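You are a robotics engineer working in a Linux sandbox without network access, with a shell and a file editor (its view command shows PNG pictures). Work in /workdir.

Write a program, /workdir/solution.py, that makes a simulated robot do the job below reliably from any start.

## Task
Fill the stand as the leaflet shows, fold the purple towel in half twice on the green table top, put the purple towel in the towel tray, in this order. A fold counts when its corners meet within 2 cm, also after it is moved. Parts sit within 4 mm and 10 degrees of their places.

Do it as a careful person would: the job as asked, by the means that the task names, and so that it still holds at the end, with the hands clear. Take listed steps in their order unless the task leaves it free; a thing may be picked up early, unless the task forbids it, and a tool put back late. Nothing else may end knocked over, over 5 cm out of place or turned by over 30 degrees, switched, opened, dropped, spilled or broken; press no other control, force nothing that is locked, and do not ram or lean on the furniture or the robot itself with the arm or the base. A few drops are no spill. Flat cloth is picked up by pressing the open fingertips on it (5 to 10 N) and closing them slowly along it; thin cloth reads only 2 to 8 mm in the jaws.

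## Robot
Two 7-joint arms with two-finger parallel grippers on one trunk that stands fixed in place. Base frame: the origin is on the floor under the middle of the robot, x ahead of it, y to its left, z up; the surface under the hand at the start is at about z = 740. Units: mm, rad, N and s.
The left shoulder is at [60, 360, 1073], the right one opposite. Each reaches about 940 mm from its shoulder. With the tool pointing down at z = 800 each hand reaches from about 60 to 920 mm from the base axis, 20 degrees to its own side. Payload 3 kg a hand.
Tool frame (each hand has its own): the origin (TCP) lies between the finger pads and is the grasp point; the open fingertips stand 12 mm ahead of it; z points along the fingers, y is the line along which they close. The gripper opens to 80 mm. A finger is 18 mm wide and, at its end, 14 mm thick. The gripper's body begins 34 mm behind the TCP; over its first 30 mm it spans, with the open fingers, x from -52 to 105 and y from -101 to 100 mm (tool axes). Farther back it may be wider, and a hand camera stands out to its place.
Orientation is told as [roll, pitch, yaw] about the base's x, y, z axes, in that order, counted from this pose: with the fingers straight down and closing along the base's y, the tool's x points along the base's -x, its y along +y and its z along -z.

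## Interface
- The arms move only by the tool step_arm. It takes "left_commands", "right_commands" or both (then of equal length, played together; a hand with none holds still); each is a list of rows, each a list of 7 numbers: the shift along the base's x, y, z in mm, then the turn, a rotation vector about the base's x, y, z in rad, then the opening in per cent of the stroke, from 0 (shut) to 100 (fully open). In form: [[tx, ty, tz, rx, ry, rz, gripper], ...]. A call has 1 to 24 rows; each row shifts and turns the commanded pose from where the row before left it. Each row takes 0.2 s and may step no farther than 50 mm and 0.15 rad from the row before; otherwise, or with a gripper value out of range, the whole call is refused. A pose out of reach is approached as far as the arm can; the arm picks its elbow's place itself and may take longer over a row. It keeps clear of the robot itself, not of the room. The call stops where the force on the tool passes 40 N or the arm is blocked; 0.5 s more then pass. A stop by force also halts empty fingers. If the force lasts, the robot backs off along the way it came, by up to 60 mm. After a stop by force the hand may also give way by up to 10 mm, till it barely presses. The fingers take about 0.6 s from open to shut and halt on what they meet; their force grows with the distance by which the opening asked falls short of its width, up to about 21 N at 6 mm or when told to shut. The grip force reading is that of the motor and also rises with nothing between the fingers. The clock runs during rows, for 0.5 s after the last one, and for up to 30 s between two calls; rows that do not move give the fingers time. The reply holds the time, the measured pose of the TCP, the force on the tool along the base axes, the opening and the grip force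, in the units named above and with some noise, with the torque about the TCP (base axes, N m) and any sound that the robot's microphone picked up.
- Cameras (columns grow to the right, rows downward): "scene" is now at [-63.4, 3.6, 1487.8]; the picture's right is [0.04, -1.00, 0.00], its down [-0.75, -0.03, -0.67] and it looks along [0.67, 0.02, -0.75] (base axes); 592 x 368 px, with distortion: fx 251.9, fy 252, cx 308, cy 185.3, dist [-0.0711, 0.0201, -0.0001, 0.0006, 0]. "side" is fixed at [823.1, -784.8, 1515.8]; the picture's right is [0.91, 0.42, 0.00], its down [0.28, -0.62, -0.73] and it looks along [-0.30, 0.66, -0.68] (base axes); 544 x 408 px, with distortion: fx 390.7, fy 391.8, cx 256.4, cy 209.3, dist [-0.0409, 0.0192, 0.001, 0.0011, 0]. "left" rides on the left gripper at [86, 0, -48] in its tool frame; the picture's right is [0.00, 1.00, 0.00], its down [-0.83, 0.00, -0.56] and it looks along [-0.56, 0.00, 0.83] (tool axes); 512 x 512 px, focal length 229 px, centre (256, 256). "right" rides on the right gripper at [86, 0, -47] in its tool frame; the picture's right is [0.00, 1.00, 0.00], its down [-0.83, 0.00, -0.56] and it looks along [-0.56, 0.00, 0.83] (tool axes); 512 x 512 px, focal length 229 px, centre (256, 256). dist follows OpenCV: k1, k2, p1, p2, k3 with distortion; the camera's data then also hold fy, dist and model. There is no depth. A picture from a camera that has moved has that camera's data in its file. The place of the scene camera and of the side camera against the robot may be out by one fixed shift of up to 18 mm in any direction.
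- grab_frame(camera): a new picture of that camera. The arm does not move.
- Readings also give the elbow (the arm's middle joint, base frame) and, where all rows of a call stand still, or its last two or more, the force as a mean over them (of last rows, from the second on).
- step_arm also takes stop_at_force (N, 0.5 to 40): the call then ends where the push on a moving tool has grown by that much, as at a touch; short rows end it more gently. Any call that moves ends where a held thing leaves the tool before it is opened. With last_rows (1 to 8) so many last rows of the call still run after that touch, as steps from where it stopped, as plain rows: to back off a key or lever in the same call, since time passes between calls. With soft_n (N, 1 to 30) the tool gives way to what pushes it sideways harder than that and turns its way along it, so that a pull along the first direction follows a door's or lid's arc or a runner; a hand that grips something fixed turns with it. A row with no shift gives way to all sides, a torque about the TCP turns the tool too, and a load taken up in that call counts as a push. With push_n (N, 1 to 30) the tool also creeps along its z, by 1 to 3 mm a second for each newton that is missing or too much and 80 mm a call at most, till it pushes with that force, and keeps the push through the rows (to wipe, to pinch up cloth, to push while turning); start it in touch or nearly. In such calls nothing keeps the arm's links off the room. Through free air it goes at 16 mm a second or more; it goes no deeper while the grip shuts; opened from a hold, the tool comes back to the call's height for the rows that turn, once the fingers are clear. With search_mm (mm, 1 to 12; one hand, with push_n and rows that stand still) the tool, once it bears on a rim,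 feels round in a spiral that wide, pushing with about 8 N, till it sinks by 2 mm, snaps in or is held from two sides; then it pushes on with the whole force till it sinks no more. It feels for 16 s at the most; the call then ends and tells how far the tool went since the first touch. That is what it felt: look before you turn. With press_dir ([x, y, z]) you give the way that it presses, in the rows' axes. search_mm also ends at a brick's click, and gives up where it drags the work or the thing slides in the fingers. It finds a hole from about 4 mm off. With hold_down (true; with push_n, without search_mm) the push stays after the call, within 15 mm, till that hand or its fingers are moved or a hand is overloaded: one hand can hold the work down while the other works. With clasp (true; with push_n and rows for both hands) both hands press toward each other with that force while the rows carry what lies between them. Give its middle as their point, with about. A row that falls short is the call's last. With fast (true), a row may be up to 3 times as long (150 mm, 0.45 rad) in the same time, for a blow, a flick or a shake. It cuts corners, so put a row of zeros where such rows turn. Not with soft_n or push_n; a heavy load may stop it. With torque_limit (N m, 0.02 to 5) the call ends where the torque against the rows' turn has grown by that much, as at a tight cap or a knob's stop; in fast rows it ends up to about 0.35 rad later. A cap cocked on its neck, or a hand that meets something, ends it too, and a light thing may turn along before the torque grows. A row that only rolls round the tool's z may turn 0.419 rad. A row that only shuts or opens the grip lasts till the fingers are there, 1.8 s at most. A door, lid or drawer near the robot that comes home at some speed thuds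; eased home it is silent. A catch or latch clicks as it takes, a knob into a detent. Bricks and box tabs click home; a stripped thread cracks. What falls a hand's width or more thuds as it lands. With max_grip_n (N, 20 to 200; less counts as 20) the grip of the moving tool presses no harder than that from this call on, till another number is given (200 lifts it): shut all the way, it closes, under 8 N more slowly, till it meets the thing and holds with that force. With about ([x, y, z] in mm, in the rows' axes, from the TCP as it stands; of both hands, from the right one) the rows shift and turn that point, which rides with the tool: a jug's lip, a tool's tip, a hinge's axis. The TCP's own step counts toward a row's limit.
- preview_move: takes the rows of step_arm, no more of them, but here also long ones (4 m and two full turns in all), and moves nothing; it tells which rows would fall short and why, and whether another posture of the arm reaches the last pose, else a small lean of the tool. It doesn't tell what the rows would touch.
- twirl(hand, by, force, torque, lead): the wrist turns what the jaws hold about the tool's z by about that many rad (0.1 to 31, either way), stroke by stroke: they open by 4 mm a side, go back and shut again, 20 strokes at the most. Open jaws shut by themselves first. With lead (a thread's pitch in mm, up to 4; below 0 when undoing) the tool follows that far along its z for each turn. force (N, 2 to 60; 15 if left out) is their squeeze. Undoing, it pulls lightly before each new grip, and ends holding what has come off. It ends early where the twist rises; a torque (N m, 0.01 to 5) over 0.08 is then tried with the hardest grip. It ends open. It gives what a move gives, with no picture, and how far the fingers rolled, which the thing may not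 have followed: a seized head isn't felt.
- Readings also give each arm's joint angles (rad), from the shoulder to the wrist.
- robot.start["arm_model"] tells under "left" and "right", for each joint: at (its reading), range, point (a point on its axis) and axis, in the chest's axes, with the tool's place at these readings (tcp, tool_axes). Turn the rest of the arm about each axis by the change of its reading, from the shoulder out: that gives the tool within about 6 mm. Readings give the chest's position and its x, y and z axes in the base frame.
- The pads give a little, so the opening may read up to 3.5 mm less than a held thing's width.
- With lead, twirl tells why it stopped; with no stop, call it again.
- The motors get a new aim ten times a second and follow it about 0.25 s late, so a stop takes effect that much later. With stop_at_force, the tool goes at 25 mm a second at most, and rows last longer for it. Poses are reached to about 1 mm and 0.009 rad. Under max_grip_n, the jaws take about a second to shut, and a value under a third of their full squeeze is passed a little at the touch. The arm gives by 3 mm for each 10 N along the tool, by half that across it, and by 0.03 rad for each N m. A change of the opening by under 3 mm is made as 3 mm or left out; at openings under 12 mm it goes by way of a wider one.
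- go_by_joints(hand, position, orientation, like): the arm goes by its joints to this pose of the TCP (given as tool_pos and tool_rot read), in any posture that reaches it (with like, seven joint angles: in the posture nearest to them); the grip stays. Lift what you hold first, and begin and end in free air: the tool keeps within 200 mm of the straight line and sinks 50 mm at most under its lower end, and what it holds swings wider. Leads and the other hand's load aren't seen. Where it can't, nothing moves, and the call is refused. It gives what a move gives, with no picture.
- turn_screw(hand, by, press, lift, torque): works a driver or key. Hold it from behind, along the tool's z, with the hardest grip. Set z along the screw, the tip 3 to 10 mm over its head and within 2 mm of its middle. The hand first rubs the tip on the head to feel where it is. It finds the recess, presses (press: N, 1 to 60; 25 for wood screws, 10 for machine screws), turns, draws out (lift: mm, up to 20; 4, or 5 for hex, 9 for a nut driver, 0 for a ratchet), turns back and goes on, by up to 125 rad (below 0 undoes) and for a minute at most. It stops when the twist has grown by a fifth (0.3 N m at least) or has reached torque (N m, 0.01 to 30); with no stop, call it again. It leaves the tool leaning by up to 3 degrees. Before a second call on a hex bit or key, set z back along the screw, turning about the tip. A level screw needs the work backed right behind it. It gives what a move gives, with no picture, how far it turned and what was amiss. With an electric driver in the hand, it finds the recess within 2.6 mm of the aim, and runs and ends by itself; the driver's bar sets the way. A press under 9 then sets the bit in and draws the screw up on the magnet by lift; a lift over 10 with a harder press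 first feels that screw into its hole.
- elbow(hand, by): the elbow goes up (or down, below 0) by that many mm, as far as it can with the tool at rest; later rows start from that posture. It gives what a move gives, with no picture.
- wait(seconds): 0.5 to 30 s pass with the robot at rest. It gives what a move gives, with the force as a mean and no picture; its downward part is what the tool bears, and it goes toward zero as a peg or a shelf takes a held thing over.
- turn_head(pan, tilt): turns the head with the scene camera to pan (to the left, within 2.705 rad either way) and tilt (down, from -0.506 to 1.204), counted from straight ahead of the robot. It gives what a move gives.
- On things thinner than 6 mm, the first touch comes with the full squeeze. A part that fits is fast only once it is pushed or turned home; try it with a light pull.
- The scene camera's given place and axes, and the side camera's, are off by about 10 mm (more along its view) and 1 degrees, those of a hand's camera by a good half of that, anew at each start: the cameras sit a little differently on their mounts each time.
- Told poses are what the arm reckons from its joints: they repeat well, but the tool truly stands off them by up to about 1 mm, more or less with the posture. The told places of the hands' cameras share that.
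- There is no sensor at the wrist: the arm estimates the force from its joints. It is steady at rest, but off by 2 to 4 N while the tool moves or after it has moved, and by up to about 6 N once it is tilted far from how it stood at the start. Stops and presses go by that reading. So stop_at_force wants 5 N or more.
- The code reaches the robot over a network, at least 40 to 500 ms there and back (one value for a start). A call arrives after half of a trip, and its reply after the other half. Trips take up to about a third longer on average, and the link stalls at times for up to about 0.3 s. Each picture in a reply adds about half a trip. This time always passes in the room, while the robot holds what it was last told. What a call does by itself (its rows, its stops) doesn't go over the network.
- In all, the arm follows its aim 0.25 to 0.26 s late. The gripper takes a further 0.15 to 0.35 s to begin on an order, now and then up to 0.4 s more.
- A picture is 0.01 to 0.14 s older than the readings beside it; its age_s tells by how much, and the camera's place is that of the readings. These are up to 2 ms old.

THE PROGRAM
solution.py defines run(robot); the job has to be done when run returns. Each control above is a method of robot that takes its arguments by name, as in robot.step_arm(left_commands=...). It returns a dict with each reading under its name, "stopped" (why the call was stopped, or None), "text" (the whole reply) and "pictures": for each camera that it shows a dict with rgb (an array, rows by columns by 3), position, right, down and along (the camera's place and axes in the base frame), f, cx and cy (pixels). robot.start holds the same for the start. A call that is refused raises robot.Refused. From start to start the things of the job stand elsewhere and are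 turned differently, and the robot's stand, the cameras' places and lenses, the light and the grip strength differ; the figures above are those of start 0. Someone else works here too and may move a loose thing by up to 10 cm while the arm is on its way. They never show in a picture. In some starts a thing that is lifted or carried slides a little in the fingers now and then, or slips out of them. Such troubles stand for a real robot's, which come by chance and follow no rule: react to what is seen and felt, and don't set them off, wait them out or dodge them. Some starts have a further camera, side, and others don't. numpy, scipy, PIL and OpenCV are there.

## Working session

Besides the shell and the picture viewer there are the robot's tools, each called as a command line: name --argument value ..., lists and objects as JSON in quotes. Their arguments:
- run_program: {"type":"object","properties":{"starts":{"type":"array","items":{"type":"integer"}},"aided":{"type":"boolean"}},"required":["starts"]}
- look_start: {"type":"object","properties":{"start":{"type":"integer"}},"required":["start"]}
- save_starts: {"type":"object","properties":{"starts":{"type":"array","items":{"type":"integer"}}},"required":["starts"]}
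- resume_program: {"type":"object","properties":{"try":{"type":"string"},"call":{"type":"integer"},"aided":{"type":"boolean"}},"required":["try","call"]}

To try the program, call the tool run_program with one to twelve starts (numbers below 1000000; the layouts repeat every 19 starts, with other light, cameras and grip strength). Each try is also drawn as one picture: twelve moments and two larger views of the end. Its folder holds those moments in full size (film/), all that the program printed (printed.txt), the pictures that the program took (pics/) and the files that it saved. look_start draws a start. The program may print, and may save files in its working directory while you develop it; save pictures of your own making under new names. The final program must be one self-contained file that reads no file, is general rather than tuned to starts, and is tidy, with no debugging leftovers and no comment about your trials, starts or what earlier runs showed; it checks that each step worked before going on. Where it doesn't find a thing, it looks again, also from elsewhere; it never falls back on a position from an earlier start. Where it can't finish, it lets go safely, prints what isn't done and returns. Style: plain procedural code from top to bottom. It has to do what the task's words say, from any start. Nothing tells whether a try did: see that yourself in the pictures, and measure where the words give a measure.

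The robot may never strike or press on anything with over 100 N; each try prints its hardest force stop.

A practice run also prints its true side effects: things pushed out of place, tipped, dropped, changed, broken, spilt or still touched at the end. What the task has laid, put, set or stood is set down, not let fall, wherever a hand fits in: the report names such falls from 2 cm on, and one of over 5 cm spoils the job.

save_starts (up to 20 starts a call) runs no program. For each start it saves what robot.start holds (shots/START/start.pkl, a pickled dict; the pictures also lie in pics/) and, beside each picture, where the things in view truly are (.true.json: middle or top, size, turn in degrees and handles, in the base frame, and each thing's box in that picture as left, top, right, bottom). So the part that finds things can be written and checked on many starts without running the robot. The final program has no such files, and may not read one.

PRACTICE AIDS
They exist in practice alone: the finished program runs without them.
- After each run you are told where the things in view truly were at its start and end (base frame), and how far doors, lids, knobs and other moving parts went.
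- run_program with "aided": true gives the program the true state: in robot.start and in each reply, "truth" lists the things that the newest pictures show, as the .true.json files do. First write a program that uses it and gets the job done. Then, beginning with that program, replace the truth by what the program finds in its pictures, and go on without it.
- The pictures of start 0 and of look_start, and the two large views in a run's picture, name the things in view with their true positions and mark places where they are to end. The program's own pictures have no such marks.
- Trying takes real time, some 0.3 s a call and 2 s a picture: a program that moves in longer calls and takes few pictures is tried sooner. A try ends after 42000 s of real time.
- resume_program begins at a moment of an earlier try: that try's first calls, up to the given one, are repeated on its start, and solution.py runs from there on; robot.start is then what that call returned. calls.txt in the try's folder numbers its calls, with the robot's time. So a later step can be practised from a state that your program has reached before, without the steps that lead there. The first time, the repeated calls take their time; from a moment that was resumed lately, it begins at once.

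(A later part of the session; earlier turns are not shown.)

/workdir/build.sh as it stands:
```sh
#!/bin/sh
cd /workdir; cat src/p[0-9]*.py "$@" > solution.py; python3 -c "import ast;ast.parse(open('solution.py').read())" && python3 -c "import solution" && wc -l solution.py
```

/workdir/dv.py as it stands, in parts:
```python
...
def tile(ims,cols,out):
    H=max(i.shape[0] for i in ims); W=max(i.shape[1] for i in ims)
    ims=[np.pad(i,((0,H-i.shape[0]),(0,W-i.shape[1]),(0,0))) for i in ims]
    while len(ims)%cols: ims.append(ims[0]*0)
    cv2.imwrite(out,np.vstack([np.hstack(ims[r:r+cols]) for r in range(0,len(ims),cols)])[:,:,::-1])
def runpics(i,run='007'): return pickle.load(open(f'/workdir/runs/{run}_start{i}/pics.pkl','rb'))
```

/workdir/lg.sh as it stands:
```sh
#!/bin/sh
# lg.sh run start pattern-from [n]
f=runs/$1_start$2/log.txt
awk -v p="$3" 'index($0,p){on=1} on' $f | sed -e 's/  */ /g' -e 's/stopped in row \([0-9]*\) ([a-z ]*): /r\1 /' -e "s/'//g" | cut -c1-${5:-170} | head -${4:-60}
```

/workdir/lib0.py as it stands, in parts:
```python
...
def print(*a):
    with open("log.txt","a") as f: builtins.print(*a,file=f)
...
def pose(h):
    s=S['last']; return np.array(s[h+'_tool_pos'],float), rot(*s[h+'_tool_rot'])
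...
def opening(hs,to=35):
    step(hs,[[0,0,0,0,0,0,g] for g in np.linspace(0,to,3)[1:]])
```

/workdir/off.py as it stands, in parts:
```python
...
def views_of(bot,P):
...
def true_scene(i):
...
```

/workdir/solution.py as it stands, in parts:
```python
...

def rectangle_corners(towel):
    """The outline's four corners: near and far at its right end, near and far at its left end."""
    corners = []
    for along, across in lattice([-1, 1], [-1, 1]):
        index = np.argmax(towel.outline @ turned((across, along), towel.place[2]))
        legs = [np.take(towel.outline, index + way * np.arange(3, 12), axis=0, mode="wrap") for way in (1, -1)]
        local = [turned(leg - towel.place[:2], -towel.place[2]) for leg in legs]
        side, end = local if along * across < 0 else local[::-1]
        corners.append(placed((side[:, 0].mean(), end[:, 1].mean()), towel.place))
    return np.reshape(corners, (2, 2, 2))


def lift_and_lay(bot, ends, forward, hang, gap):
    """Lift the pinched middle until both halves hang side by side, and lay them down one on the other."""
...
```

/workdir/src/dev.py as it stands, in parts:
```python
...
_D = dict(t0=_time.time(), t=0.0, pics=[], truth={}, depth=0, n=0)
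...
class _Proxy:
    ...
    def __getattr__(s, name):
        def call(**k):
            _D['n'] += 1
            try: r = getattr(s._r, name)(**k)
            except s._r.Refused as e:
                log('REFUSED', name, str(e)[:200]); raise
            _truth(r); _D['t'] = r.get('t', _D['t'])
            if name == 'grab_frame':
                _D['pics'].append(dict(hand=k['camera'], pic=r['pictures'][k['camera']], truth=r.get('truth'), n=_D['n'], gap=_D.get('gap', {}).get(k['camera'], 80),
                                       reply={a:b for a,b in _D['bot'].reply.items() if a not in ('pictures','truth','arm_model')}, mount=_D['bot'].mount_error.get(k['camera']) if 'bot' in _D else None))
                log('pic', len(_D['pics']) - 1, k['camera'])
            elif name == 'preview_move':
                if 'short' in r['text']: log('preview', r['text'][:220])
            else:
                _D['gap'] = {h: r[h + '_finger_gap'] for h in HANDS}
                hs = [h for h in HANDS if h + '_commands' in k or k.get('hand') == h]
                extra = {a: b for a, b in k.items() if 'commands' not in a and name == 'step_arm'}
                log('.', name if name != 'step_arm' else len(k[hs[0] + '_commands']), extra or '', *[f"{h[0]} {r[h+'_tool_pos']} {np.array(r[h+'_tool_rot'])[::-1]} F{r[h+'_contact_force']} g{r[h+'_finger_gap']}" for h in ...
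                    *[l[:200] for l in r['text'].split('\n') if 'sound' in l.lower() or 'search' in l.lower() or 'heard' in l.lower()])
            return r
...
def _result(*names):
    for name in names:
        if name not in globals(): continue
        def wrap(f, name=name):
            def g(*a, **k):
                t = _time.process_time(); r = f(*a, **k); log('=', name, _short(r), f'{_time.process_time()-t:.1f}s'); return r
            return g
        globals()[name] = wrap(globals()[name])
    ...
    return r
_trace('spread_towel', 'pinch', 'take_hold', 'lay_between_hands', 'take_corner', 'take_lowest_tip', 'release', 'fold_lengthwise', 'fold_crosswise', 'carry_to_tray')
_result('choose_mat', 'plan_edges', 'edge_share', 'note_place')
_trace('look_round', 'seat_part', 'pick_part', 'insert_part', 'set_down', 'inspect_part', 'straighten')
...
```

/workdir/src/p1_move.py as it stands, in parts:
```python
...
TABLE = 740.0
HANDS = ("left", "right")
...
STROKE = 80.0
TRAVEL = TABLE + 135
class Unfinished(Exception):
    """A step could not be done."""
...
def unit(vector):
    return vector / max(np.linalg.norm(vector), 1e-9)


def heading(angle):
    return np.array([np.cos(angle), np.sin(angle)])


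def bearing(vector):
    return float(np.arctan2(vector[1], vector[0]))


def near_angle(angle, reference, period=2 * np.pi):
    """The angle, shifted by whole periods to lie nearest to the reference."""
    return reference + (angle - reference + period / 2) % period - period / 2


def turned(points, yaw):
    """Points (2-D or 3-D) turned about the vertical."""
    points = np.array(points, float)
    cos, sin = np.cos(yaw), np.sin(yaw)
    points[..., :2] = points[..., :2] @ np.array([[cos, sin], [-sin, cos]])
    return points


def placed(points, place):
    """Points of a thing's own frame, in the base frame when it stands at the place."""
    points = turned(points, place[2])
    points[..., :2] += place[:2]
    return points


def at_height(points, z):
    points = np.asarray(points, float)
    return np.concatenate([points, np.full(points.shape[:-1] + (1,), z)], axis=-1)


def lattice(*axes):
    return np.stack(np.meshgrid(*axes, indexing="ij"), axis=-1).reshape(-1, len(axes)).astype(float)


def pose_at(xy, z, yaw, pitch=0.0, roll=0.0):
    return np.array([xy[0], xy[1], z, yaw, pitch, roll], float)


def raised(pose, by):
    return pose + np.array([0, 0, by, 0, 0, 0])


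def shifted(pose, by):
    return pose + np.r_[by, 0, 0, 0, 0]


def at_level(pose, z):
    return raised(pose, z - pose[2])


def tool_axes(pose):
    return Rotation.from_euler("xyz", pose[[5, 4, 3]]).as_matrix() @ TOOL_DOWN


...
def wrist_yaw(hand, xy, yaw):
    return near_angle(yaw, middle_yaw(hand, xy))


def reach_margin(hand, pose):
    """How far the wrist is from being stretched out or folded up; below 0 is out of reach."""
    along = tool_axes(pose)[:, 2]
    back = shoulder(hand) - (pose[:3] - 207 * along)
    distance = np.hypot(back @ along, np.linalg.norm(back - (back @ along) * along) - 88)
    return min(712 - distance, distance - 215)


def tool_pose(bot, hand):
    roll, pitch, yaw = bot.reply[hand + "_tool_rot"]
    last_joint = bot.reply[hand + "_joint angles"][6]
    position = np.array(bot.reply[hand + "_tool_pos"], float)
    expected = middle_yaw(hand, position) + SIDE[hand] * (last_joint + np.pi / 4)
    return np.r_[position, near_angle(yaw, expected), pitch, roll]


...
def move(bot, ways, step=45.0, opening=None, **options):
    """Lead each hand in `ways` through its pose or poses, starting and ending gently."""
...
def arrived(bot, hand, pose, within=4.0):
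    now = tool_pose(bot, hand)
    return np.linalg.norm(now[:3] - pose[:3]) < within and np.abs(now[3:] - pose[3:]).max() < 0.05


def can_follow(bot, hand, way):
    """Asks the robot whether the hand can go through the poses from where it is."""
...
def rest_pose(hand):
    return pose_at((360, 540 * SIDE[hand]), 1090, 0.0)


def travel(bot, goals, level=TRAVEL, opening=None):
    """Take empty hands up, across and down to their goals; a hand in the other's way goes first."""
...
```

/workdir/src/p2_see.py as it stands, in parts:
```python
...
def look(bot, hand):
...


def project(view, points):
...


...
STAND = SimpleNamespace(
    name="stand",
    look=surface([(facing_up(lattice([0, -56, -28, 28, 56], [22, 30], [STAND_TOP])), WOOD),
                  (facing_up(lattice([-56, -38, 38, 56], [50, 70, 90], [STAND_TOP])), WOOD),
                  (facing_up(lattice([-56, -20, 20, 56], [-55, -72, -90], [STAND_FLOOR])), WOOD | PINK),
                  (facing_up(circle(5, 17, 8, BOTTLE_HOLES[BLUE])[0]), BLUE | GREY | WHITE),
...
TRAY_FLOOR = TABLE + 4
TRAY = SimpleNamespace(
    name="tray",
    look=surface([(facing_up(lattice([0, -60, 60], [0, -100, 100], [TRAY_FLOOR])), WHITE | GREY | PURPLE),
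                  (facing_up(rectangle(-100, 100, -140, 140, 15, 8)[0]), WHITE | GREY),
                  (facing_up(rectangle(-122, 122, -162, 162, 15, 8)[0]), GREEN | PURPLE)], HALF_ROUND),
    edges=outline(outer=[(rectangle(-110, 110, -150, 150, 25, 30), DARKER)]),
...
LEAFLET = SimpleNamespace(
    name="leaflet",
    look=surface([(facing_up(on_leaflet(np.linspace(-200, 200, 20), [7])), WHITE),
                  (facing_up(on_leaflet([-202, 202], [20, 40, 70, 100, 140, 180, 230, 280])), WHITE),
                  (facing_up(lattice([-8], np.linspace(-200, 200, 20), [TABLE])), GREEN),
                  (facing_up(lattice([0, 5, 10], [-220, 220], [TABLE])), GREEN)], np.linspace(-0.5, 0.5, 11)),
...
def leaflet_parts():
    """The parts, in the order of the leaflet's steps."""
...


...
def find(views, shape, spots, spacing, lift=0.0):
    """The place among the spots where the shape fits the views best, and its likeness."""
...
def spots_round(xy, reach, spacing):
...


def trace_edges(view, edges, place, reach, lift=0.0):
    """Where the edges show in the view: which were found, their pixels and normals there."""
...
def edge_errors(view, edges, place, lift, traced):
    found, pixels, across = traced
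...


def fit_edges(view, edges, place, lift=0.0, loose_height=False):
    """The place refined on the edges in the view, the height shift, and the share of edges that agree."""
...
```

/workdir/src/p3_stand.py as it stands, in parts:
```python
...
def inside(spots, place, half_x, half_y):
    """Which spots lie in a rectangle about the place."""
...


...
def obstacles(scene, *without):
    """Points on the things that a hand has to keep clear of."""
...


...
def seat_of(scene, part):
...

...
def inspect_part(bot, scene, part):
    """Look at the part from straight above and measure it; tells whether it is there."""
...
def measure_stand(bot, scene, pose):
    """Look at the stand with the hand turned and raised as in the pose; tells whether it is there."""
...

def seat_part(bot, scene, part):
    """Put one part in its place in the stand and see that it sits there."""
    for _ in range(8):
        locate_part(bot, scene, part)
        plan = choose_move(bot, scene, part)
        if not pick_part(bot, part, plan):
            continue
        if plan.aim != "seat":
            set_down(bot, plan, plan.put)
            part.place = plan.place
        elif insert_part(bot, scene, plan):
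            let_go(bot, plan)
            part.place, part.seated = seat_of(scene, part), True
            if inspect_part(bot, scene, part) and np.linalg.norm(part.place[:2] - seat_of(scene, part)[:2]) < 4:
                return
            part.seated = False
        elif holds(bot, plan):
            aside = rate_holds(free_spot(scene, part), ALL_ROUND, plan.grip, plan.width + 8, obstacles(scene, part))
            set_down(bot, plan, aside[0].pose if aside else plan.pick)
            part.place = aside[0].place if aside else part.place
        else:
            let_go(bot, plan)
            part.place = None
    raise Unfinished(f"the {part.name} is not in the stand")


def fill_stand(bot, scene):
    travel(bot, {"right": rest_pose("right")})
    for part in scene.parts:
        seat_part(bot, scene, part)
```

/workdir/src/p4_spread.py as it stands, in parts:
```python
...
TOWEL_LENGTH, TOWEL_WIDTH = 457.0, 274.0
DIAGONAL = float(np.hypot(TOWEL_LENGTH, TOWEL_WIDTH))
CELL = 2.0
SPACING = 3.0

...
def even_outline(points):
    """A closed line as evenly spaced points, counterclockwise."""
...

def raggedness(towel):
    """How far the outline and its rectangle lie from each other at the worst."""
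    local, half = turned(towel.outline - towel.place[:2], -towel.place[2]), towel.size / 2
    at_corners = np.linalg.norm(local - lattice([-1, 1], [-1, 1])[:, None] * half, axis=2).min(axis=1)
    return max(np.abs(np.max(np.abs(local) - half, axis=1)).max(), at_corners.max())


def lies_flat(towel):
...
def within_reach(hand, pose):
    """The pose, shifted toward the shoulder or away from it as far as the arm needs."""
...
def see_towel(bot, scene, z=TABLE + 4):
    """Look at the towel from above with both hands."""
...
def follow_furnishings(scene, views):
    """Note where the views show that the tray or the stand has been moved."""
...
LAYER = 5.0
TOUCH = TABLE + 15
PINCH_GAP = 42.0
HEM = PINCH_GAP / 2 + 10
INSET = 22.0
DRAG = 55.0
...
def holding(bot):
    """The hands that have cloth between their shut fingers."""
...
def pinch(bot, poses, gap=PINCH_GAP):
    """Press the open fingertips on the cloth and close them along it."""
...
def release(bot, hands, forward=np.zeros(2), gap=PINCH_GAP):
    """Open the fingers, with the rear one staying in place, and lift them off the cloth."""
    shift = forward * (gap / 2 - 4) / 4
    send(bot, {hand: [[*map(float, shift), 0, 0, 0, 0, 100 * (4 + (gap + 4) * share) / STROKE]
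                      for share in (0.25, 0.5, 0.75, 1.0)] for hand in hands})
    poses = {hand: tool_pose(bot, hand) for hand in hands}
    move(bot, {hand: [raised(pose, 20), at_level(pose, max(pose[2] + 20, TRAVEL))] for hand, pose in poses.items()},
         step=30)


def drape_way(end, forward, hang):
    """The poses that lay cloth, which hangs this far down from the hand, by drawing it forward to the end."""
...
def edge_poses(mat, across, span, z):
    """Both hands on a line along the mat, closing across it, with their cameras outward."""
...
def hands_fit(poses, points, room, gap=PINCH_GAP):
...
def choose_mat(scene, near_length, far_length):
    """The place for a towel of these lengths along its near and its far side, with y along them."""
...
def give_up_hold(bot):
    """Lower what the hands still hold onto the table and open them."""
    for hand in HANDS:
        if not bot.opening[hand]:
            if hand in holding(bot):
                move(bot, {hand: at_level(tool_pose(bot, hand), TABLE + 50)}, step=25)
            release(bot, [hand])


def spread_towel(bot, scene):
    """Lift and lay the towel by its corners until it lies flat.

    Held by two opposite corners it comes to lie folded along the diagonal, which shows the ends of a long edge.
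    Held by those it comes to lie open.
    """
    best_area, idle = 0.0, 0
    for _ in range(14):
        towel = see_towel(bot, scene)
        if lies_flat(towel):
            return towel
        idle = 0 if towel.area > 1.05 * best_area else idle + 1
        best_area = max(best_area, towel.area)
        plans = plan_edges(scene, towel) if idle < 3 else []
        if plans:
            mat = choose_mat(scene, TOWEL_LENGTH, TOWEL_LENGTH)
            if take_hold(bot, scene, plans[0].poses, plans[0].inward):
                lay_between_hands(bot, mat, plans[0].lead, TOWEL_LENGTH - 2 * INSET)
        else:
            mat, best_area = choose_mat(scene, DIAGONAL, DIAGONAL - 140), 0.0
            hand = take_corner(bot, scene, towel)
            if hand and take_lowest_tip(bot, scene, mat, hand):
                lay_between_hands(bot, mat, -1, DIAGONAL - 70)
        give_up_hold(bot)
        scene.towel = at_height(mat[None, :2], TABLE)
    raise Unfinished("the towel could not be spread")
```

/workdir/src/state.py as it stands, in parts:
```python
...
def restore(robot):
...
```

```bash
cd /workdir
cat > src/p5_fold.py <<'E'
# ---------------------------------------------------------------- folding the towel

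def folds_shown(towel):
    """How often the towel lies folded in half with its layers even; 0 for any other shape."""
    for folds, size in ((1, STRIP), (2, PACKET)):
        if np.all(np.abs(towel.size - size) < (9, 14)) and raggedness(towel) < 18:
            return folds
    return 0


def layered_ways(ends, forward, hang, roll):
    """Ways that lay hanging layers down evenly: the hands roll against the bend that would stagger them."""
    ways = {hand: np.array(drape_way(end, forward, hang)) for hand, end in ends.items()}
    for way in ways.values():
        way[:, 5] = -np.sign(heading(way[0, 3] + np.pi / 2) @ forward) * np.minimum((way[:, 2] - TABLE) / 82, roll)
        way[0, 2] += 8
    return ways


def way_forward(ways):
    way = next(iter(ways.values()))
    return unit(way[-1, :2] - way[0, :2])


def choose_lay(bot, scene, options, gap):
    """The first pair of picks and ways that the hands can follow clear of other things, or None."""
    points = obstacles(scene)
    for picks, ways in options:
        opened = {hand: shifted(way[-1], (gap / 2 - 4) * way_forward(ways)) for hand, way in ways.items()}
        if (all(hands_fit({hand: pose}, points, 5, 20) for hand in ways for pose in ways[hand])
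                and hands_fit(opened, points, 3, gap + 8)
                and all(can_follow(bot, hand, [picks[hand], at_level(picks[hand], way[0, 2]), *way])
                        for hand, way in ways.items())):
            return picks, ways
    return None


def lay_layers(bot, scene, ways, gap):
    """Lift what the hands hold until it hangs free, lay it down along the ways and let go."""
    lifts = {hand: [at_level(tool_pose(bot, hand), way[0, 2] + 10), way[0]] for hand, way in ways.items()}
    if set(ways) <= set(holding(bot)) and move(bot, lifts, step=25):
        move(bot, {hand: way[1:] for hand, way in ways.items()}, step=20)
        scene.crease_side = way_forward(ways)
        scene.towel = at_height([way[-1, :2] - way[1, 2] / 2 * scene.crease_side + TABLE / 2 * scene.crease_side
                                 for way in ways.values()], TABLE)
        if all(arrived(bot, hand, way[-1], 10) for hand, way in ways.items()):
            release(bot, ways, scene.crease_side, gap)


def fold_lengthwise(bot, scene, towel):
    """Lift the towel by the middles of its short hems, so that its halves hang side by side, and lay it down."""
    mat, picks = choose_mat(scene, TOWEL_LENGTH, TOWEL_LENGTH), hem_poses(towel)
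    span = np.linalg.norm(picks["left"][:2] - picks["right"][:2]) + 2
    options = ((picks, layered_ways(edge_poses(mat, lead * across, span, TABLE + 40), lead * heading(mat[2]), 128, roll))
               for roll in (1.1, 0.8, 0.4) for across in (53, 25) for lead in (-1, 1))
    plan = choose_lay(bot, scene, options, PINCH_GAP)
    if plan:
        pinch(bot, picks, FOLD_GAP)
        lay_layers(bot, scene, plan[1], PINCH_GAP)
    return bool(plan)


def crease_poses(place, side):
    """The right hand across the crease of the folded towel, with the outer finger on the table beyond it."""
    yaw = bearing(side) - np.pi / 2
    spot = place[:2] + (PACKET[1] / 2 - 29) * side
    return [pose_at(spot, TABLE + 24, wrist_yaw("right", spot, yaw + turn), 0.0, roll)
            for turn, roll in ((0.0, -0.2), (np.pi, 0.2))[::1 if side[1] > 0 else -1]]


def fold_crosswise(bot, scene, strip):
    """Lift the strip by its middle, so that its halves hang side by side, and lay it down."""
    points, along = obstacles(scene), heading(strip.place[2] + np.pi / 2)
    options = []
    for roll in (1.1, 0.8, 0.4):
        for hand, lead in (("right", 1), ("left", -1), ("right", -1), ("left", 1)):
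            forward = lead * along
            pick = pose_at(strip.place[:2] - 3 * forward, TOUCH + LAYER, strip.place[2])
            end = pose_at(strip.place[:2] + 65 * forward, TABLE + 50, strip.place[2])
            if hands_fit({hand: pick}, points, 5, STROKE) and reach_margin("right", at_level(end, TABLE + 24)) > 40:
                options.append(({hand: pick}, layered_ways({hand: end}, forward, 210, roll)))
    plan = choose_lay(bot, scene, options, 72)
    if plan:
        picks, ways = plan
        travel(bot, {hand: rest_pose(hand) for hand in HANDS if hand not in picks})
        pinch(bot, picks, STROKE - 2)
        lay_layers(bot, scene, ways, 72)
    return bool(plan)


# ---------------------------------------------------------------- putting the towel in the tray

def tray_options(scene, picks, side):
    """Picks, and ways that lay the towel along the tray with the same face up."""
    along = heading(scene.tray.place[2] + np.pi / 2)
    for roll in (0.55, 0.3):
        for pick in picks:
            for forward in sorted((along, -along), key=lambda way: way[0]):
                spot = scene.tray.place[:2] + 84 * forward
                end = pose_at(spot, TRAY_FLOOR + 48, wrist_yaw("right", spot, pick[3] + bearing(forward) - bearing(side)))
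                yield {"right": pick}, layered_ways({"right": end}, forward, 207, roll)


def watch_tray(bot, scene):
    """Let the left hand look where the tray is."""
    target = at_height(scene.tray.place[:2], TABLE)
    post = pose_at((target[0] - 100, max(target[1] + 480, 60)), 1120, np.pi / 2, 0.1)
    post[3] = wrist_yaw("left", post, bearing(target - post[:3]))
    travel(bot, {"left": within_reach("left", post)})
    follow_furnishings(scene, [look(bot, "left")])


def carry_to_tray(bot, scene, packet):
    """Take all four layers at the crease and lay them in the tray."""
    side = heading(near_angle(packet.place[2] + np.pi / 2, bearing(scene.crease_side), np.pi))
    place = packet.place[:2] + (packet.size[1] - PACKET[1]) / 2 * side
    picks = [pose for pose in crease_poses(place, side) if hands_fit({"right": pose}, obstacles(scene), 5, 70)]
    plan = choose_lay(bot, scene, tray_options(scene, picks, side), 44)
    if not plan:
        return False
    picks, ways = plan
    travel(bot, {"left": rest_pose("left")})
    pinch(bot, picks, 70)
    now, start = tool_pose(bot, "right"), ways["right"][0]
    hanging = pose_at(now[:2] - 110 * side, start[2] + 40, now[3])
    over_tray = pose_at(start[:2], hanging[2], start[3])
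    if holding(bot) and move(bot, {"right": [raised(now, 60), hanging, over_tray]}, step=24):
        planned_for = scene.tray.place
        watch_tray(bot, scene)
        if scene.tray.place is not planned_for:
            plan = choose_lay(bot, scene, tray_options(scene, [over_tray], way_forward(ways)), 44)
        if plan:
            lay_layers(bot, scene, plan[1], 44)
    return True


def lies_in_tray(scene, towel):
    return inside(towel.outline, scene.tray.place, 110, 150).all()


def fold_and_stow(bot, scene):
    """Take the next step with the towel and look at it, until it lies folded twice in the tray."""
    folds = 0
    for _ in range(16):
        towel = towel if folds else spread_towel(bot, scene)
        tried = (fold_lengthwise, fold_crosswise, carry_to_tray)[folds](bot, scene, towel)
        give_up_hold(bot)
        towel = see_towel(bot, scene, TABLE + (7, 12, 16)[folds])
        folds = min(folds_shown(towel), folds + 1) if tried else 0
        if folds == 2 and lies_in_tray(scene, towel):
            return
    raise Unfinished("the towel does not lie folded in the tray")


E
python3 - <<'E'
import re
p='/workdir/src/p5_fold.py'; s=open(p).read()
s=s.replace('''        scene.towel = at_height([way[-1, :2] - way[1, 2] / 2 * scene.crease_side + TABLE / 2 * scene.crease_side
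                                 for way in ways.values()], TABLE)
''','''        scene.towel = np.array([at_height((way[2, :2] + way[-1, :2]) / 2, TABLE) for way in ways.values()])
''')
open(p,'w').write(s)
p='/workdir/src/p4_spread.py'; s=open(p).read()
s=s.replace('''DIAGONAL = float(np.hypot(TOWEL_LENGTH, TOWEL_WIDTH))
''','''DIAGONAL = float(np.hypot(TOWEL_LENGTH, TOWEL_WIDTH))
STRIP, PACKET = (136.0, 453.0), (138.0, 228.0)
''')
s=s.replace('''HEM = PINCH_GAP / 2 + 10
''','''FOLD_GAP = 48.0
HEM = PINCH_GAP / 2 + 10
''')
s=s.replace('''    poses = {hand: tool_pose(bot, hand) for hand in hands}
    move(bot, {hand: [raised(pose, 20), at_level(pose, max(pose[2] + 20, TRAVEL))] for hand, pose in poses.items()},
         step=30)
''','''    poses = {hand: tool_pose(bot, hand) for hand in hands}
    backs = {hand: pose - np.r_[25 * tool_axes(pose)[:, 2], 0, 0, 0] for hand, pose in poses.items()}
    move(bot, {hand: [back, at_level(back, max(back[2], TRAVEL))] for hand, back in backs.items()}, step=30)
''')
s=s.replace('''def spread_towel(bot, scene):
    """Lift and lay the towel by its corners until it lies flat.
''','''def hem_poses(towel):
    """Both hands on the middles of the flat towel's short hems."""
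    right, left = rectangle_corners(towel).mean(axis=1)
    line = np.r_[(right + left) / 2, bearing(left - right) - np.pi / 2]
    return edge_poses(line, 0, np.linalg.norm(left - right) - 2 * INSET, TOUCH)


def spread_towel(bot, scene):
    """Lift and lay the towel by its corners until it lies flat, with room to fold it.
''')
s=s.replace('''        if lies_flat(towel):
            return towel
''','''        if lies_flat(towel) and hands_fit(hem_poses(towel), obstacles(scene), 4, FOLD_GAP):
            return towel
''')
s=s.replace('''def raggedness(towel):''','''def rectangle_corners(towel):
    """The outline's four corners: near and far at its right end, near and far at its left end."""
    corners = []
    for along, across in lattice([-1, 1], [-1, 1]):
        index = np.argmax(towel.outline @ turned((across, along), towel.place[2]))
        legs = [np.take(towel.outline, index + way * np.arange(3, 12), axis=0, mode="wrap") for way in (1, -1)]
        local = [turned(leg - towel.place[:2], -towel.place[2]) for leg in legs]
        side, end = local if along * across < 0 else local[::-1]
        corners.append(placed((side[:, 0].mean(), end[:, 1].mean()), towel.place))
    return np.reshape(corners, (2, 2, 2))


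def raggedness(towel):''')
s=s.replace('''    for hand in HANDS:
        if not bot.opening[hand]:
            if hand in holding(bot):
                move(bot, {hand: at_level(tool_pose(bot, hand), TABLE + 50)}, step=25)
            release(bot, [hand])
''','''    for hand in HANDS:
        if not bot.opening[hand]:
            if hand in holding(bot):
                now = tool_pose(bot, hand)
                upright = pose_at(now[:2], now[2], now[3])
                move(bot, {hand: [upright, at_level(upright, TABLE + 130)]} if now[2] > TABLE + 130 else {hand: upright})
                move(bot, {hand: at_level(upright, min(now[2], TABLE + 50))}, step=5, stop_at_force=7)
            release(bot, [hand])
''')
open(p,'w').write(s)

p='/workdir/src/p3_stand.py'; s=open(p).read()
s=s.replace('''def seat_part(bot, scene, part):''','''def sits_in_stand(bot, scene, part):
    """Look whether the part sits in its place; before a second look the stand is measured anew."""
    for again in (False, True):
        if again:
            measure_stand(bot, scene, at_level(tool_pose(bot, "left"), TABLE + 150))
        part.place, part.stance, part.seated = seat_of(scene, part), part.upright, True
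        if inspect_part(bot, scene, part) and np.linalg.norm(part.place[:2] - seat_of(scene, part)[:2]) < 4:
            return True
    part.seated = False
    return False


def seat_part(bot, scene, part):''')
s=s.replace('''            part.place, part.seated = seat_of(scene, part), True
            if inspect_part(bot, scene, part) and np.linalg.norm(part.place[:2] - seat_of(scene, part)[:2]) < 4:
                return
            part.seated = False
''','''            if sits_in_stand(bot, scene, part):
                return
''')
s=s.replace('''def fill_stand(bot, scene):
    travel(bot, {"right": rest_pose("right")})
    for part in scene.parts:
        seat_part(bot, scene, part)
''','''def fill_stand(bot, scene):
    """Seat the parts in their order; those seated before are looked at once more."""
    travel(bot, {"right": rest_pose("right")})
    for part in scene.parts:
        if not (part.seated and sits_in_stand(bot, scene, part)):
            seat_part(bot, scene, part)
''')
open(p,'w').write(s)
E
cat > src/p9_run.py <<'E'
# ---------------------------------------------------------------- the job

def begin(robot):
    bot = SimpleNamespace(robot=robot, reply=robot.start, opening={hand: STROKE for hand in HANDS},
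                          table_tone={hand: np.array([-0.13, -0.23, 4.87]) for hand in HANDS},
                          mount_error={hand: np.zeros(6) for hand in HANDS})
    scene = SimpleNamespace(table=None, stand=STAND, tray=TRAY, leaflet=LEAFLET, parts=leaflet_parts(),
                            towel=np.zeros((0, 3)), crease_side=None)
    for part in scene.parts:
        part.place, part.stance, part.seated = None, part.upright, False
    return bot, scene


def run(robot):
    bot, scene = begin(robot)
    steps = [(look_round, "finding the things"), (fill_stand, "filling the stand"),
             (fold_and_stow, "folding the towel and putting it in the tray"), (fill_stand, "a last look at the stand")]
    try:
        while steps:
            steps[0][0](bot, scene)
            steps.pop(0)
    except (Unfinished, robot.Refused) as trouble:
        print(f"Stopped: {trouble}. Not done: {'; '.join(name for _, name in steps)}.")
        give_up_hold(bot)
    travel(bot, {hand: rest_pose(hand) for hand in HANDS})
E
python3 - <<'E'
p='/workdir/src/dev.py'; s=open(p).read()
s=s.replace("'fold_crosswise', 'carry_to_tray')","'fold_crosswise', 'carry_to_tray', 'lay_layers', 'give_up_hold', 'watch_tray')")
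s=s.replace("_result('choose_mat',","_result('folds_shown', 'lies_in_tray', 'sits_in_stand', 'choose_mat',")
s=s.replace("            _D['n'] += 1\n","            _D['n'] += 1\n            if _D['t'] > globals().get('_CAP', 1e9): raise RuntimeError('time cap')\n")
open(p,'w').write(s)
E
cat > src/exp.py <<'E'

def dev_run(robot):
    bot, scene = restore(robot)
    bot.opening = {h: STROKE for h in HANDS}
    scene.towel = np.array([[556., -15, 745]]); scene.crease_side = np.array([0., 1])
    packet = see_towel(bot, scene, TABLE + 12)
    folds_shown(packet)
    carry_to_tray(bot, scene, packet)
    give_up_hold(bot)
    packet = see_towel(bot, scene, TABLE + 16)
    folds_shown(packet); lies_in_tray(scene, packet)
    fill_stand(bot, scene)
E
./build.sh src/dev.py src/state.py src/exp.py; cat t2.py
```

```text
1648 solution.py
from off import *
for i in range(19):
    bot,scene=true_scene(i); t0=time.time()
    for p in scene.parts: p.place,p.seated=seat_of(scene,p),True
    out=[]
    for L in ((457,457),(533,393)):
        try:
            m=choose_mat(scene,*L); pts=obstacles(scene); room=(np.abs(turned(pts[:,:2]-m[:2],-m[2]))-np.array([274,457])/2).max(axis=1).min()
            out.append(f'{m[:2]} {np.degrees(m[2]):.0f} room {room:.0f} front {m[0]-137-scene.table[0,0]:.0f}')
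        except Unfinished: out.append('NONE')
    print(i,*out,round(time.time()-t0,1),sep=' | ')
```

```bash
cd /workdir && cat > t8.py <<'E'
from off import *
can_follow=lambda *a: True
got={}
def pinch(bot,picks,gap): got['picks']=picks
def lay_layers(bot,scene,ways,gap): got['ways']=ways; scene.crease_side=way_forward(ways)
def travel(*a,**k): pass
def tool_pose(bot,h): return got['picks'][h]
def holding(bot): return ['right']
def move(*a,**k): return True
def watch_tray(*a): pass
def rect(place,size):
    c=np.array([(-1,-1),(1,-1),(1,1),(-1,1),(-1,-1)])*np.array(size)/2
    o=even_outline(placed(np.vstack([np.linspace(a,b,200) for a,b in zip(c,c[1:])]),place))
    return SimpleNamespace(place=np.array(place),size=np.array(size,float),outline=o)
for i in range(19):
    bot,scene=true_scene(i)
    for p in scene.parts: p.place,p.seated=seat_of(scene,p),True
    m=choose_mat(scene,457,457); t=rect(m,(274,457)); out=[f'{i} mat {m[:2].round()} {np.degrees(m[2]):.0f} fit {hands_fit(hem_poses(t),obstacles(scene),4,48)}']
    if fold_lengthwise(bot,scene,t):
        w=got['ways']; e=(w['left'][-1,:2]+w['right'][-1,:2])/2; f=scene.crease_side; out.append(f"f1 fwd {f[0]:.0f} roll {abs(w['left'][0,5]):.1f} d {np.linalg.norm(e-m[:2]):.0f}")
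        s=rect(np.r_[e-55*f,m[2]],STRIP)
        if fold_crosswise(bot,scene,s):
            (h,w),=got['ways'].items(); f=scene.crease_side; out.append(f"f2 {h} {f[1]:.0f} roll {abs(w[0,5]):.1f}")
            k=rect(np.r_[w[-1,:2]-81*f,m[2]],PACKET)
            if carry_to_tray(bot,scene,k):
                w=got['ways']['right']; out.append(f"tray {scene.tray.place[:2]} fwd {scene.crease_side} roll {w[0,5]:.2f} yaws {got['picks']['right'][3]:.1f} {w[0,3]:.1f}")
            else: out.append('NO CARRY')
        else: out.append('NO F2')
    else: out.append('NO F1')
    print(*out,sep=' | ')
E
python3 t8.py
```

```text
Traceback (most recent call last):
  File "/workdir/t8.py", line 19, in <module>
    if fold_lengthwise(bot,scene,t):
       ~~~~~~~~~~~~~~~^^^^^^^^^^^^^
  File "<string>", line 1399, in fold_lengthwise
  File "<string>", line 1376, in choose_lay
  File "<string>", line 1376, in <genexpr>
  File "<string>", line 182, in can_follow
  File "<string>", line 116, in tool_pose
KeyError: 'left_tool_rot'
```

resume_program --try "023_start2" --call 200 --aided true

```text
start 2: the program ran to its end; ended at 415 s after 34 calls; force stops 0; side effects: none; picture: runs/027_start2/film.png
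truly, at the start (base frame, mm): guest stand middle [627.0, 390.0, 751.0], turned 35.0 degrees; guest beaker middle [691.0, 15.0, 778.0], turned -153.0 degrees; small shampoo bottle middle [539.0, 35.0, 778.0], turned -157.0 degrees; small bath foam bottle middle [491.0, 101.0, 778.0], turned -105.0 degrees; small lotion bottle middle [565.0, 182.0, 778.0], turned -109.0 degrees; guest soap middle [444.0, 198.0, 751.0], turned 31.0 degrees; purple towel middle [632.0, -106.0, 763.0], its own corners [[521.0, -160.0, 743.0], [632.0, -199.0, 767.0], [789.0, -146.0, 743.0], [570.0, -166.0, 793.0]], 26% lying open; green table top top [715.0, -100.0, 740.0], turned -90.0 degrees; towel tray top [603.0, -534.0, 744.0], turned -117.0 degrees; towel tray middle [603.0, -534.0, 752.0], turned -117.0 degrees
truly, at the end (base frame, mm): guest stand middle [628.0, 390.0, 751.0], turned 34.0 degrees; guest beaker middle [593.0, 443.0, 784.0], turned -118.0 degrees; small shampoo bottle middle [597.0, 360.0, 784.0], turned -167.0 degrees; small bath foam bottle middle [633.0, 384.0, 784.0], turned -114.0 degrees; small lotion bottle middle [668.0, 408.0, 784.0], turned -36.0 degrees; guest soap middle [667.0, 336.0, 757.0], turned 34.0 degrees; purple towel middle [559.0, -14.0, 752.0], its own corners [[626.0, -129.0, 751.0], [625.0, -121.0, 763.0], [627.0, -107.0, 743.0], [620.0, -124.0, 746.0]], 26% lying open; green table top top [715.0, -100.0, 740.0], turned -90.0 degrees; towel tray top [603.0, -534.0, 744.0], turned -117.0 degrees; guest stand leaflet middle [912.0, 212.0, 873.0], turned -97.0 degrees; towel tray middle [603.0, -534.0, 752.0], turned -117.0 degrees
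fill_stand
    seat_part(bot, scene, part)
    ~~~~~~~~~^^^^^^^^^^^^^^^^^^
  File "solution.py", line 1575, in g
    try: r = f(*a, **k)
             ~^^^^^^^^^
  File "solution.py", line 940, in seat_part
    plan = choose_move(bot, scene, part)
  File "solution.py", line 1585, in g
    t = _time.process_time(); r = f(*a, **k); log('=', name, _short(r), f'{_time.process_time()-t:.1f}s'); return r
                                  ~^^^^^^^^^
  File "solution.py", line 792, in choose_move
    raise Unfinished(f"the {part.name} is out of reach")
<run_path>.Unfinished: the beaker is out of reach
```

```bash
cd /workdir && ./lg.sh 027 2 "" 75 230 | grep -v " pic "; sed -i 's/^from off import \*/exec(open("off.py").read())/' t8.py; python3 t8.py
```

```text
[1] 385/6 . 1 l [616.1, 153.3, 1109.7] [0. 0.3 0. ] F[0.3, -0.4, 0.1] g80.0 r [615.6, -187.0, 1109.8] [-0. 0.3 0.01] F[-0.4, 1.6, 0.9] g80.0 
[3] 385/8 TOWEL [[626, -129, 751], [625, -121, 763], [627, -107, 743], [620, -124, 746]] open 0.26 top 775.0
[3] 385/8 seen 31704 [([491, -128], 1.7, 0.3), ([625, -127], 1.6, 0.4), ([621, 101], 1.7, 0.3), ([492, 89], 2.0, 0.6)]
[3] 385/8 rect [556.8 -15.72 0.02] [138.47 228.5 ] 10.2
[3] 385/8 = folds_shown 2 0.0s
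[3] 385/8 > carry_to_tray 
[4] 385/12 preview right hand would fall short: row 6, 7, 8 (row 6: the arm would meet the other arm; short by 73.0 mm and 0.0 rad; another posture of the arm reaches the last pose)
[5] 385/14 preview right hand would fall short: row 6, 7, 8 (row 6: the arm would meet the other arm; short by 73.0 mm and 0.0 rad; another posture of the arm reaches the last pose)
[6] 385/20 preview right hand would fall short: row 6, 7, 8, 9, 10, 11, 12 (row 6: the arm would meet the other arm; short by 72.0 mm and 0.0 rad; another posture of the arm reaches the last pose)
[7] 385/23 preview right hand would fall short: row 6, 7 (row 6: the arm would meet the other arm; short by 72.0 mm and 0.0 rad; another posture of the arm reaches the last pose)
[8] 385/26 preview right hand would fall short: row 6, 7, 8, 9, 10, 11, 12, 13, 14 (row 6: the arm would meet the other arm; short by 73.0 mm and 0.0 rad; another posture of the arm reaches the last pose)
[9] 385/28 preview right hand would fall short: row 6, 7 (row 6: the arm would meet the other arm; short by 73.0 mm and 0.0 rad; another posture of the arm reaches the last pose)
[10] 385/34 preview right hand would fall short: row 6, 7, 8, 9, 10, 11, 12, 13, 14, 15, 16, 17, 18 (row 6: the arm would meet the other arm; short by 72.0 mm and 0.0 rad; another posture of the arm reaches the last pose)
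[11] 385/36 preview right hand would fall short: row 6, 7 (row 6: the arm would meet the other arm; short by 72.0 mm and 0.0 rad; another posture of the arm reaches the last pose)
[11] 385/36 < carry_to_tray False
[11] 385/36 > give_up_hold 
[11] 385/36 < give_up_hold None
[12] 388/40 . 1 l [617.2, 157.0, 1109.9] [0. 0.3 0. ] F[0.8, -1.3, -0.8] g80.0 r [617.6, -182.7, 1110.4] [0. 0.29 0. ] F[-1.6, 1.6, 0.3] g80.0 
[14] 388/43 TOWEL [[626, -129, 751], [625, -121, 763], [627, -107, 743], [620, -124, 746]] open 0.26 top 775.0
[14] 388/43 seen 31484 [([493, -130], 1.7, 0.1), ([624, -127], 1.7, 0.2), ([621, 100], 1.7, 0.4), ([493, 90], 2.0, 0.6)]
[14] 388/43 rect [556.65 -15.39 0.02] [137.35 228.75] 10.7
[14] 388/43 = folds_shown 2 0.0s
[14] 388/43 = lies_in_tray False 0.0s
[15] 392/52 . 12 r [359.6, -540.9, 1089.8] [ 0. 0.01 -0. ] F[-1.1, -0.1, 2.0] g80.0 
[15] 392/52 > inspect_part beaker
[16] 395/58 . 10 l [678.3, 442.6, 908.6] [-0.01 0.01 -0. ] F[0.4, -1.4, 1.0] g80.0 
[17] 395/60 = find ([593.62 442.52 0. ] 1.00) 0.0s
[17] 395/60 = fit_edges ([593.71 442.38 -0.07] 6.00 0.51) 0.0s
[17] 395/60 err beaker [-0.51 -0.36] -28.0 z [746.0, 821.0] tilt 0
[17] 395/60 < inspect_part False
[18] 397/63 . 2 l [669.6, 390.3, 889.9] [-0. -0. 0.] F[1.1, -1.2, -0.3] g80.0 
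[19] 397/65 = fit_edges ([628.36 389.33 0.6 ] -0.00 0.48) 0.0s
[19] 397/65 = note_place None 0.0s
[19] 397/65 err stand [ 0.36 -0.67] 0.6 z [740.0, 762.0] tilt 0
[19] 397/65 > inspect_part beaker
[20] 398/67 . 2 l [678.7, 441.1, 907.9] [-0.01 0.01 -0. ] F[0.7, -0.5, -0.1] g80.0 
[21] 398/69 = find ([593.34 442.63 0. ] 1.00) 0.0s
[21] 398/69 = fit_edges ([593.8 442.29 -0.06] 6.00 0.50) 0.0s
[21] 398/69 err beaker [-0.66 -1.37] -27.4 z [746.0, 821.0] tilt 0
[21] 398/69 < inspect_part False
[21] 398/69 = sits_in_stand False 0.3s
[21] 398/69 > seat_part beaker
[21] 398/69 > inspect_part beaker
[22] 399/71 . 1 l [677.7, 441.1, 902.6] [-0. -0. 0.] F[-0.9, -0.1, 0.3] g80.0 
[23] 399/73 = find ([592.34 442.43 0. ] 1.00) 0.0s
[23] 399/73 = fit_edges ([593.03 442.06 -0. ] 0.00 0.14) 0.1s
[23] 399/73 = find ([606.21 442.76 -1.47] 0.66) 0.1s
[23] 399/73 err beaker [-0.66 -1.37] -27.4 z [746.0, 821.0] tilt 0
[23] 399/73 < inspect_part False
[24] 402/81 . 11 l [379.3, 330.3, 1128.7] [0. 0.14 0. ] F[1.2, 0.0, -1.1] g80.0 r [380.2, -330.7, 1130.0] [-0. 0.14 0. ] F[0.6, -2.1, 2.0] g80.0 
[27] 406/92 . 7 l [561.1, 211.1, 1130.8] [-0.01 0.15 0. ] F[0.1, -1.2, 1.0] g80.0 r [560.1, -209.4, 1129.8] [-0. 0.15 0. ] F[-0.7, 0.7, -0.3] g80.0 
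[29] 406/95 = find ([707.75 430.5 0. ] 0.44) 0.3s
[30] 410/103 . 11 r [359.1, -539.9, 1090.6] [0. 0.01 0.01] F[1.4, 0.8, 0.9] g80.0 
[30] 410/103 > inspect_part beaker
[31] 413/112 . 11 l [793.7, 429.1, 901.9] [-0. 0.01 -0.01] F[-0.5, -0.1, 1.1] g80.0 
[32] 413/113 = find ([700.34 436.78 0. ] 0.49) 0.0s
[32] 413/113 = fit_edges ([700.34 436.78 0. ] 0.00 0.00) 0.0s
[32] 413/113 = find ([672.8 420.8 0.64] 0.71) 0.0s
[33] 415/116 . 1 l [758.1, 420.9, 900.4] [-0. 0. 0.] F[1.2, -1.4, -1.0] g80.0 
[34] 415/117 = find ([683.76 421.28 0. ] 0.50) 0.0s
[34] 415/117 = fit_edges ([683.76 421.28 0. ] 0.00 0.00) 0.0s
0 mat [545. -18.] 0 fit True | f1 fwd -1 roll 1.1 d 53 | f2 right 1 roll 1.1 | tray [ 656. -424.] fwd [-1.  -0.2] roll -0.55 yaws 0.0 1.8
1 mat [440. 111.] -20 fit True | f1 fwd -1 roll 1.1 d 53 | f2 left -1 roll 1.1 | tray [ 429. -271.] fwd [ 0.9 -0.4] roll 0.55 yaws -0.3 1.2
2 mat [545.   0.] 0 fit True | f1 fwd -1 roll 1.1 d 53 | f2 right 1 roll 1.1 | tray [ 603. -534.] fwd [-0.9  0.5] roll -0.55 yaws 0.0 1.1
3 mat [495.   0.] 0 fit True | f1 fwd -1 roll 1.1 d 53 | f2 right 1 roll 1.1 | tray [ 600. -450.] fwd [-1. -0.] roll -0.55 yaws 0.0 1.6
4 mat [495.   0.] 0 fit True | f1 fwd -1 roll 1.1 d 53 | f2 right 1 roll 1.1 | tray [ 618. -536.] fwd [-1.   0.3] roll -0.55 yaws 0.0 1.3
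5 mat [553. -15.] 0 fit True | f1 fwd -1 roll 1.1 d 53 | f2 right 1 roll 1.1 | tray [ 668. -394.] fwd [-0.9 -0.5] roll -0.55 yaws 0.0 2.0
6 mat [545. 168.] 0 fit True | f1 fwd -1 roll 1.1 d 53 | f2 left -1 roll 1.1 | tray [ 606. -257.] fwd [ 0.9 -0.4] roll 0.55 yaws 0.0 1.1
7 mat [454. -48.] 25 fit True | f1 fwd 1 roll 0.8 d 25 | f2 right 1 roll 1.1 | tray [ 498. -409.] fwd [-0.9 -0.4] roll -0.55 yaws 0.4 1.9
8 mat [480. -57.] 0 fit True | f1 fwd -1 roll 1.1 d 53 | f2 right 1 roll 1.1 | tray [ 556. -452.] fwd [-1.  -0.1] roll -0.55 yaws 0.0 1.7
9 mat [495.   0.] 0 fit True | f1 fwd -1 roll 1.1 d 53 | f2 right 1 roll 1.1 | tray [ 636. -410.] fwd [-1.   0.1] roll -0.55 yaws 0.0 1.5
10 mat [422.   0.] -5 fit True | f1 fwd -1 roll 1.1 d 53 | f2 right 1 roll 1.1 | tray [ 478. -371.] fwd [ 1.  -0.2] roll -0.55 yaws -0.1 -1.7
11 mat [425. 126.] 0 fit True | f1 fwd 1 roll 1.1 d 53 | f2 left -1 roll 1.1 | tray [ 466. -246.] fwd [1.  0.1] roll 0.55 yaws 0.0 1.6
12 mat [527. -57.] 5 fit True | f1 fwd -1 roll 1.1 d 53 | f2 right 1 roll 1.1 | tray [ 561. -456.] fwd [-1. -0.] roll -0.55 yaws 0.1 1.6
13 mat [451. -15.] 0 fit True | f1 fwd -1 roll 1.1 d 53 | f2 right 1 roll 1.1 | tray [ 449. -499.] fwd [ 1.  -0.3] roll -0.55 yaws 0.0 -1.9
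14 mat [495.   0.] 0 fit True | f1 fwd -1 roll 1.1 d 53 | f2 right 1 roll 1.1 | tray [ 600. -450.] fwd [-1. -0.] roll -0.55 yaws 0.0 1.6
15 mat [495. -12.] 0 fit True | f1 fwd -1 roll 1.1 d 53 | f2 right 1 roll 1.1 | tray [ 613. -576.] fwd [-1.  -0.3] roll -0.55 yaws 0.0 1.9
16 mat [495.   0.] 0 fit True | f1 fwd -1 roll 1.1 d 53 | f2 right 1 roll 1.1 | tray [ 600. -450.] fwd [-1. -0.] roll -0.55 yaws 0.0 1.6
17 mat [459. -54.] 0 fit True | f1 fwd -1 roll 1.1 d 53 | f2 right 1 roll 1.1 | tray [ 544. -424.] fwd [-1.   0.2] roll -0.55 yaws 0.0 1.4
18 mat [545. -75.] 0 fit True | f1 fwd -1 roll 1.1 d 53 | f2 right 1 roll 1.1 | tray [ 698. -479.] fwd [-1.   0.2] roll -0.55 yaws 0.0 1.3
```

```bash
cd /workdir && cat > t9.py <<'E'
exec(open("off.py").read())
import re
ims=[]
for run,i in [('027',2),('009',0),('009',1),('009',2),('009',7),('009',10),('009',13)]:
    P=runpics(i,run); bot,scene=true_scene(i); b=scene.parts[0]; seat=seat_of(scene,b)
    for k,p in enumerate(P):
        t=[t for t in p['truth'] or [] if t['name']=='guest beaker']
        if not t or p['hand']!='left': continue
        v=views_of(bot,[p])[0]; c=np.array(t[0]['centre'],float)
        if np.linalg.norm(v.origin[:2]-c[:2])>25: continue
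        lift=6.0*(c[2]>781)
        pl,sc=find([v],b.upright.look,spots_round(c,45,3),3,lift); pl,_,ag=fit_edges(v,b.upright.edges,pl,lift)
        tr=trace_edges(v,b.upright.edges,pl,2,lift); e=edge_errors(v,b.upright.edges,pl,lift,tr); inner=b.upright.edges.inner[tr[0]]
        print(run,i,k,lift,round(sc,2),round(ag,2),pl[:2]-c[:2],'inner',inner.sum(),np.round([e[inner].mean(),e[inner].std()],2).tolist(),'outer',(~inner).sum(),np.round([e[~inner].mean(),e[~inner].std()],2).tolist())
        if lift and len(ims)<4:
            px=project(v,at_height(c[:2],c[2]+37)).astype(int); ims.append(cv2.resize(p['pic']['rgb'][max(0,px[1]-75):px[1]+75,px[0]-75:px[0]+75],(300,300)))
tile(ims,4,'v/a.png')
E
python3 t9.py
```

```text
027 2 4 6.0 1.0 0.51 [ 0.7 -0.6] inner 36 [0.25, 0.14] outer 36 [-1.35, 0.34]
027 2 6 6.0 1.0 0.5 [ 0.8 -0.7] inner 36 [0.24, 0.13] outer 36 [-1.37, 0.31]
027 2 7 6.0 1.0 0.5 [ 0.8 -0.8] inner 36 [0.16, 0.14] outer 36 [-1.44, 0.55]
009 0 16 0.0 1.0 0.51 [ 0.7 -0.3] inner 36 [0.05, 0.15] outer 36 [-1.63, 0.48]
009 0 19 6.0 1.0 0.51 [-0.3  0.2] inner 36 [0.14, 0.11] outer 36 [-1.67, 0.42]
009 1 16 0.0 1.0 0.51 [ 0.3 -1.5] inner 36 [0.26, 0.12] outer 36 [-1.68, 0.46]
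009 1 19 6.0 1.0 0.5 [-0.1 -1.3] inner 36 [0.15, 0.1] outer 36 [-1.84, 0.37]
009 1 20 6.0 1.0 0.5 [-0.  -1.2] inner 36 [0.18, 0.11] outer 36 [-1.89, 0.36]
009 2 16 0.0 1.0 0.51 [ 0.7 -0.1] inner 36 [0.22, 0.14] outer 36 [-1.34, 0.4]
009 2 19 6.0 1.0 0.5 [ 0.3 -0.4] inner 36 [0.27, 0.13] outer 36 [-1.37, 0.33]
009 2 22 6.0 1.0 0.49 [ 0.6 -0.3] inner 36 [0.31, 0.39] outer 36 [-1.47, 0.3]
009 2 34 6.0 1.0 0.5 [ 0.9 -0.5] inner 36 [0.21, 0.12] outer 36 [-1.2, 0.43]
009 7 16 0.0 1.0 0.5 [ 0.5 -0.1] inner 36 [0.11, 0.11] outer 36 [-1.5, 0.32]
009 7 19 6.0 1.0 0.5 [ 0.3 -0.4] inner 36 [0.05, 0.16] outer 36 [-1.54, 0.33]
009 10 16 0.0 1.0 0.5 [-0.5  0.3] inner 36 [0.16, 0.14] outer 36 [-1.44, 0.37]
009 10 19 6.0 1.0 0.54 [-0.3  0.7] inner 36 [0.24, 0.13] outer 36 [-1.17, 0.58]
009 10 23 6.0 1.0 0.5 [-0.4  0.7] inner 36 [0.26, 0.12] outer 36 [-0.95, 0.66]
009 10 35 6.0 1.0 0.51 [-0.3  1.1] inner 36 [0.14, 0.12] outer 36 [-1.12, 0.48]
009 13 16 0.0 1.0 0.44 [-0.3 -0.6] inner 32 [-0.0, 0.16] outer 30 [-1.86, 0.27]
009 13 18 0.0 1.0 0.38 [-1.6 -0.3] inner 27 [0.01, 0.14] outer 25 [-1.91, 0.24]
009 13 23 0.0 1.0 0.5 [-0.3 -0.9] inner 36 [0.14, 0.12] outer 33 [-1.77, 0.31]
009 13 26 6.0 1.0 0.5 [-1. -1.] inner 36 [-0.15, 0.12] outer 31 [-2.01, 0.31]
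009 13 27 6.0 1.0 0.46 [-1.  -0.8] inner 32 [-0.15, 0.13] outer 29 [-2.12, 0.26]
```

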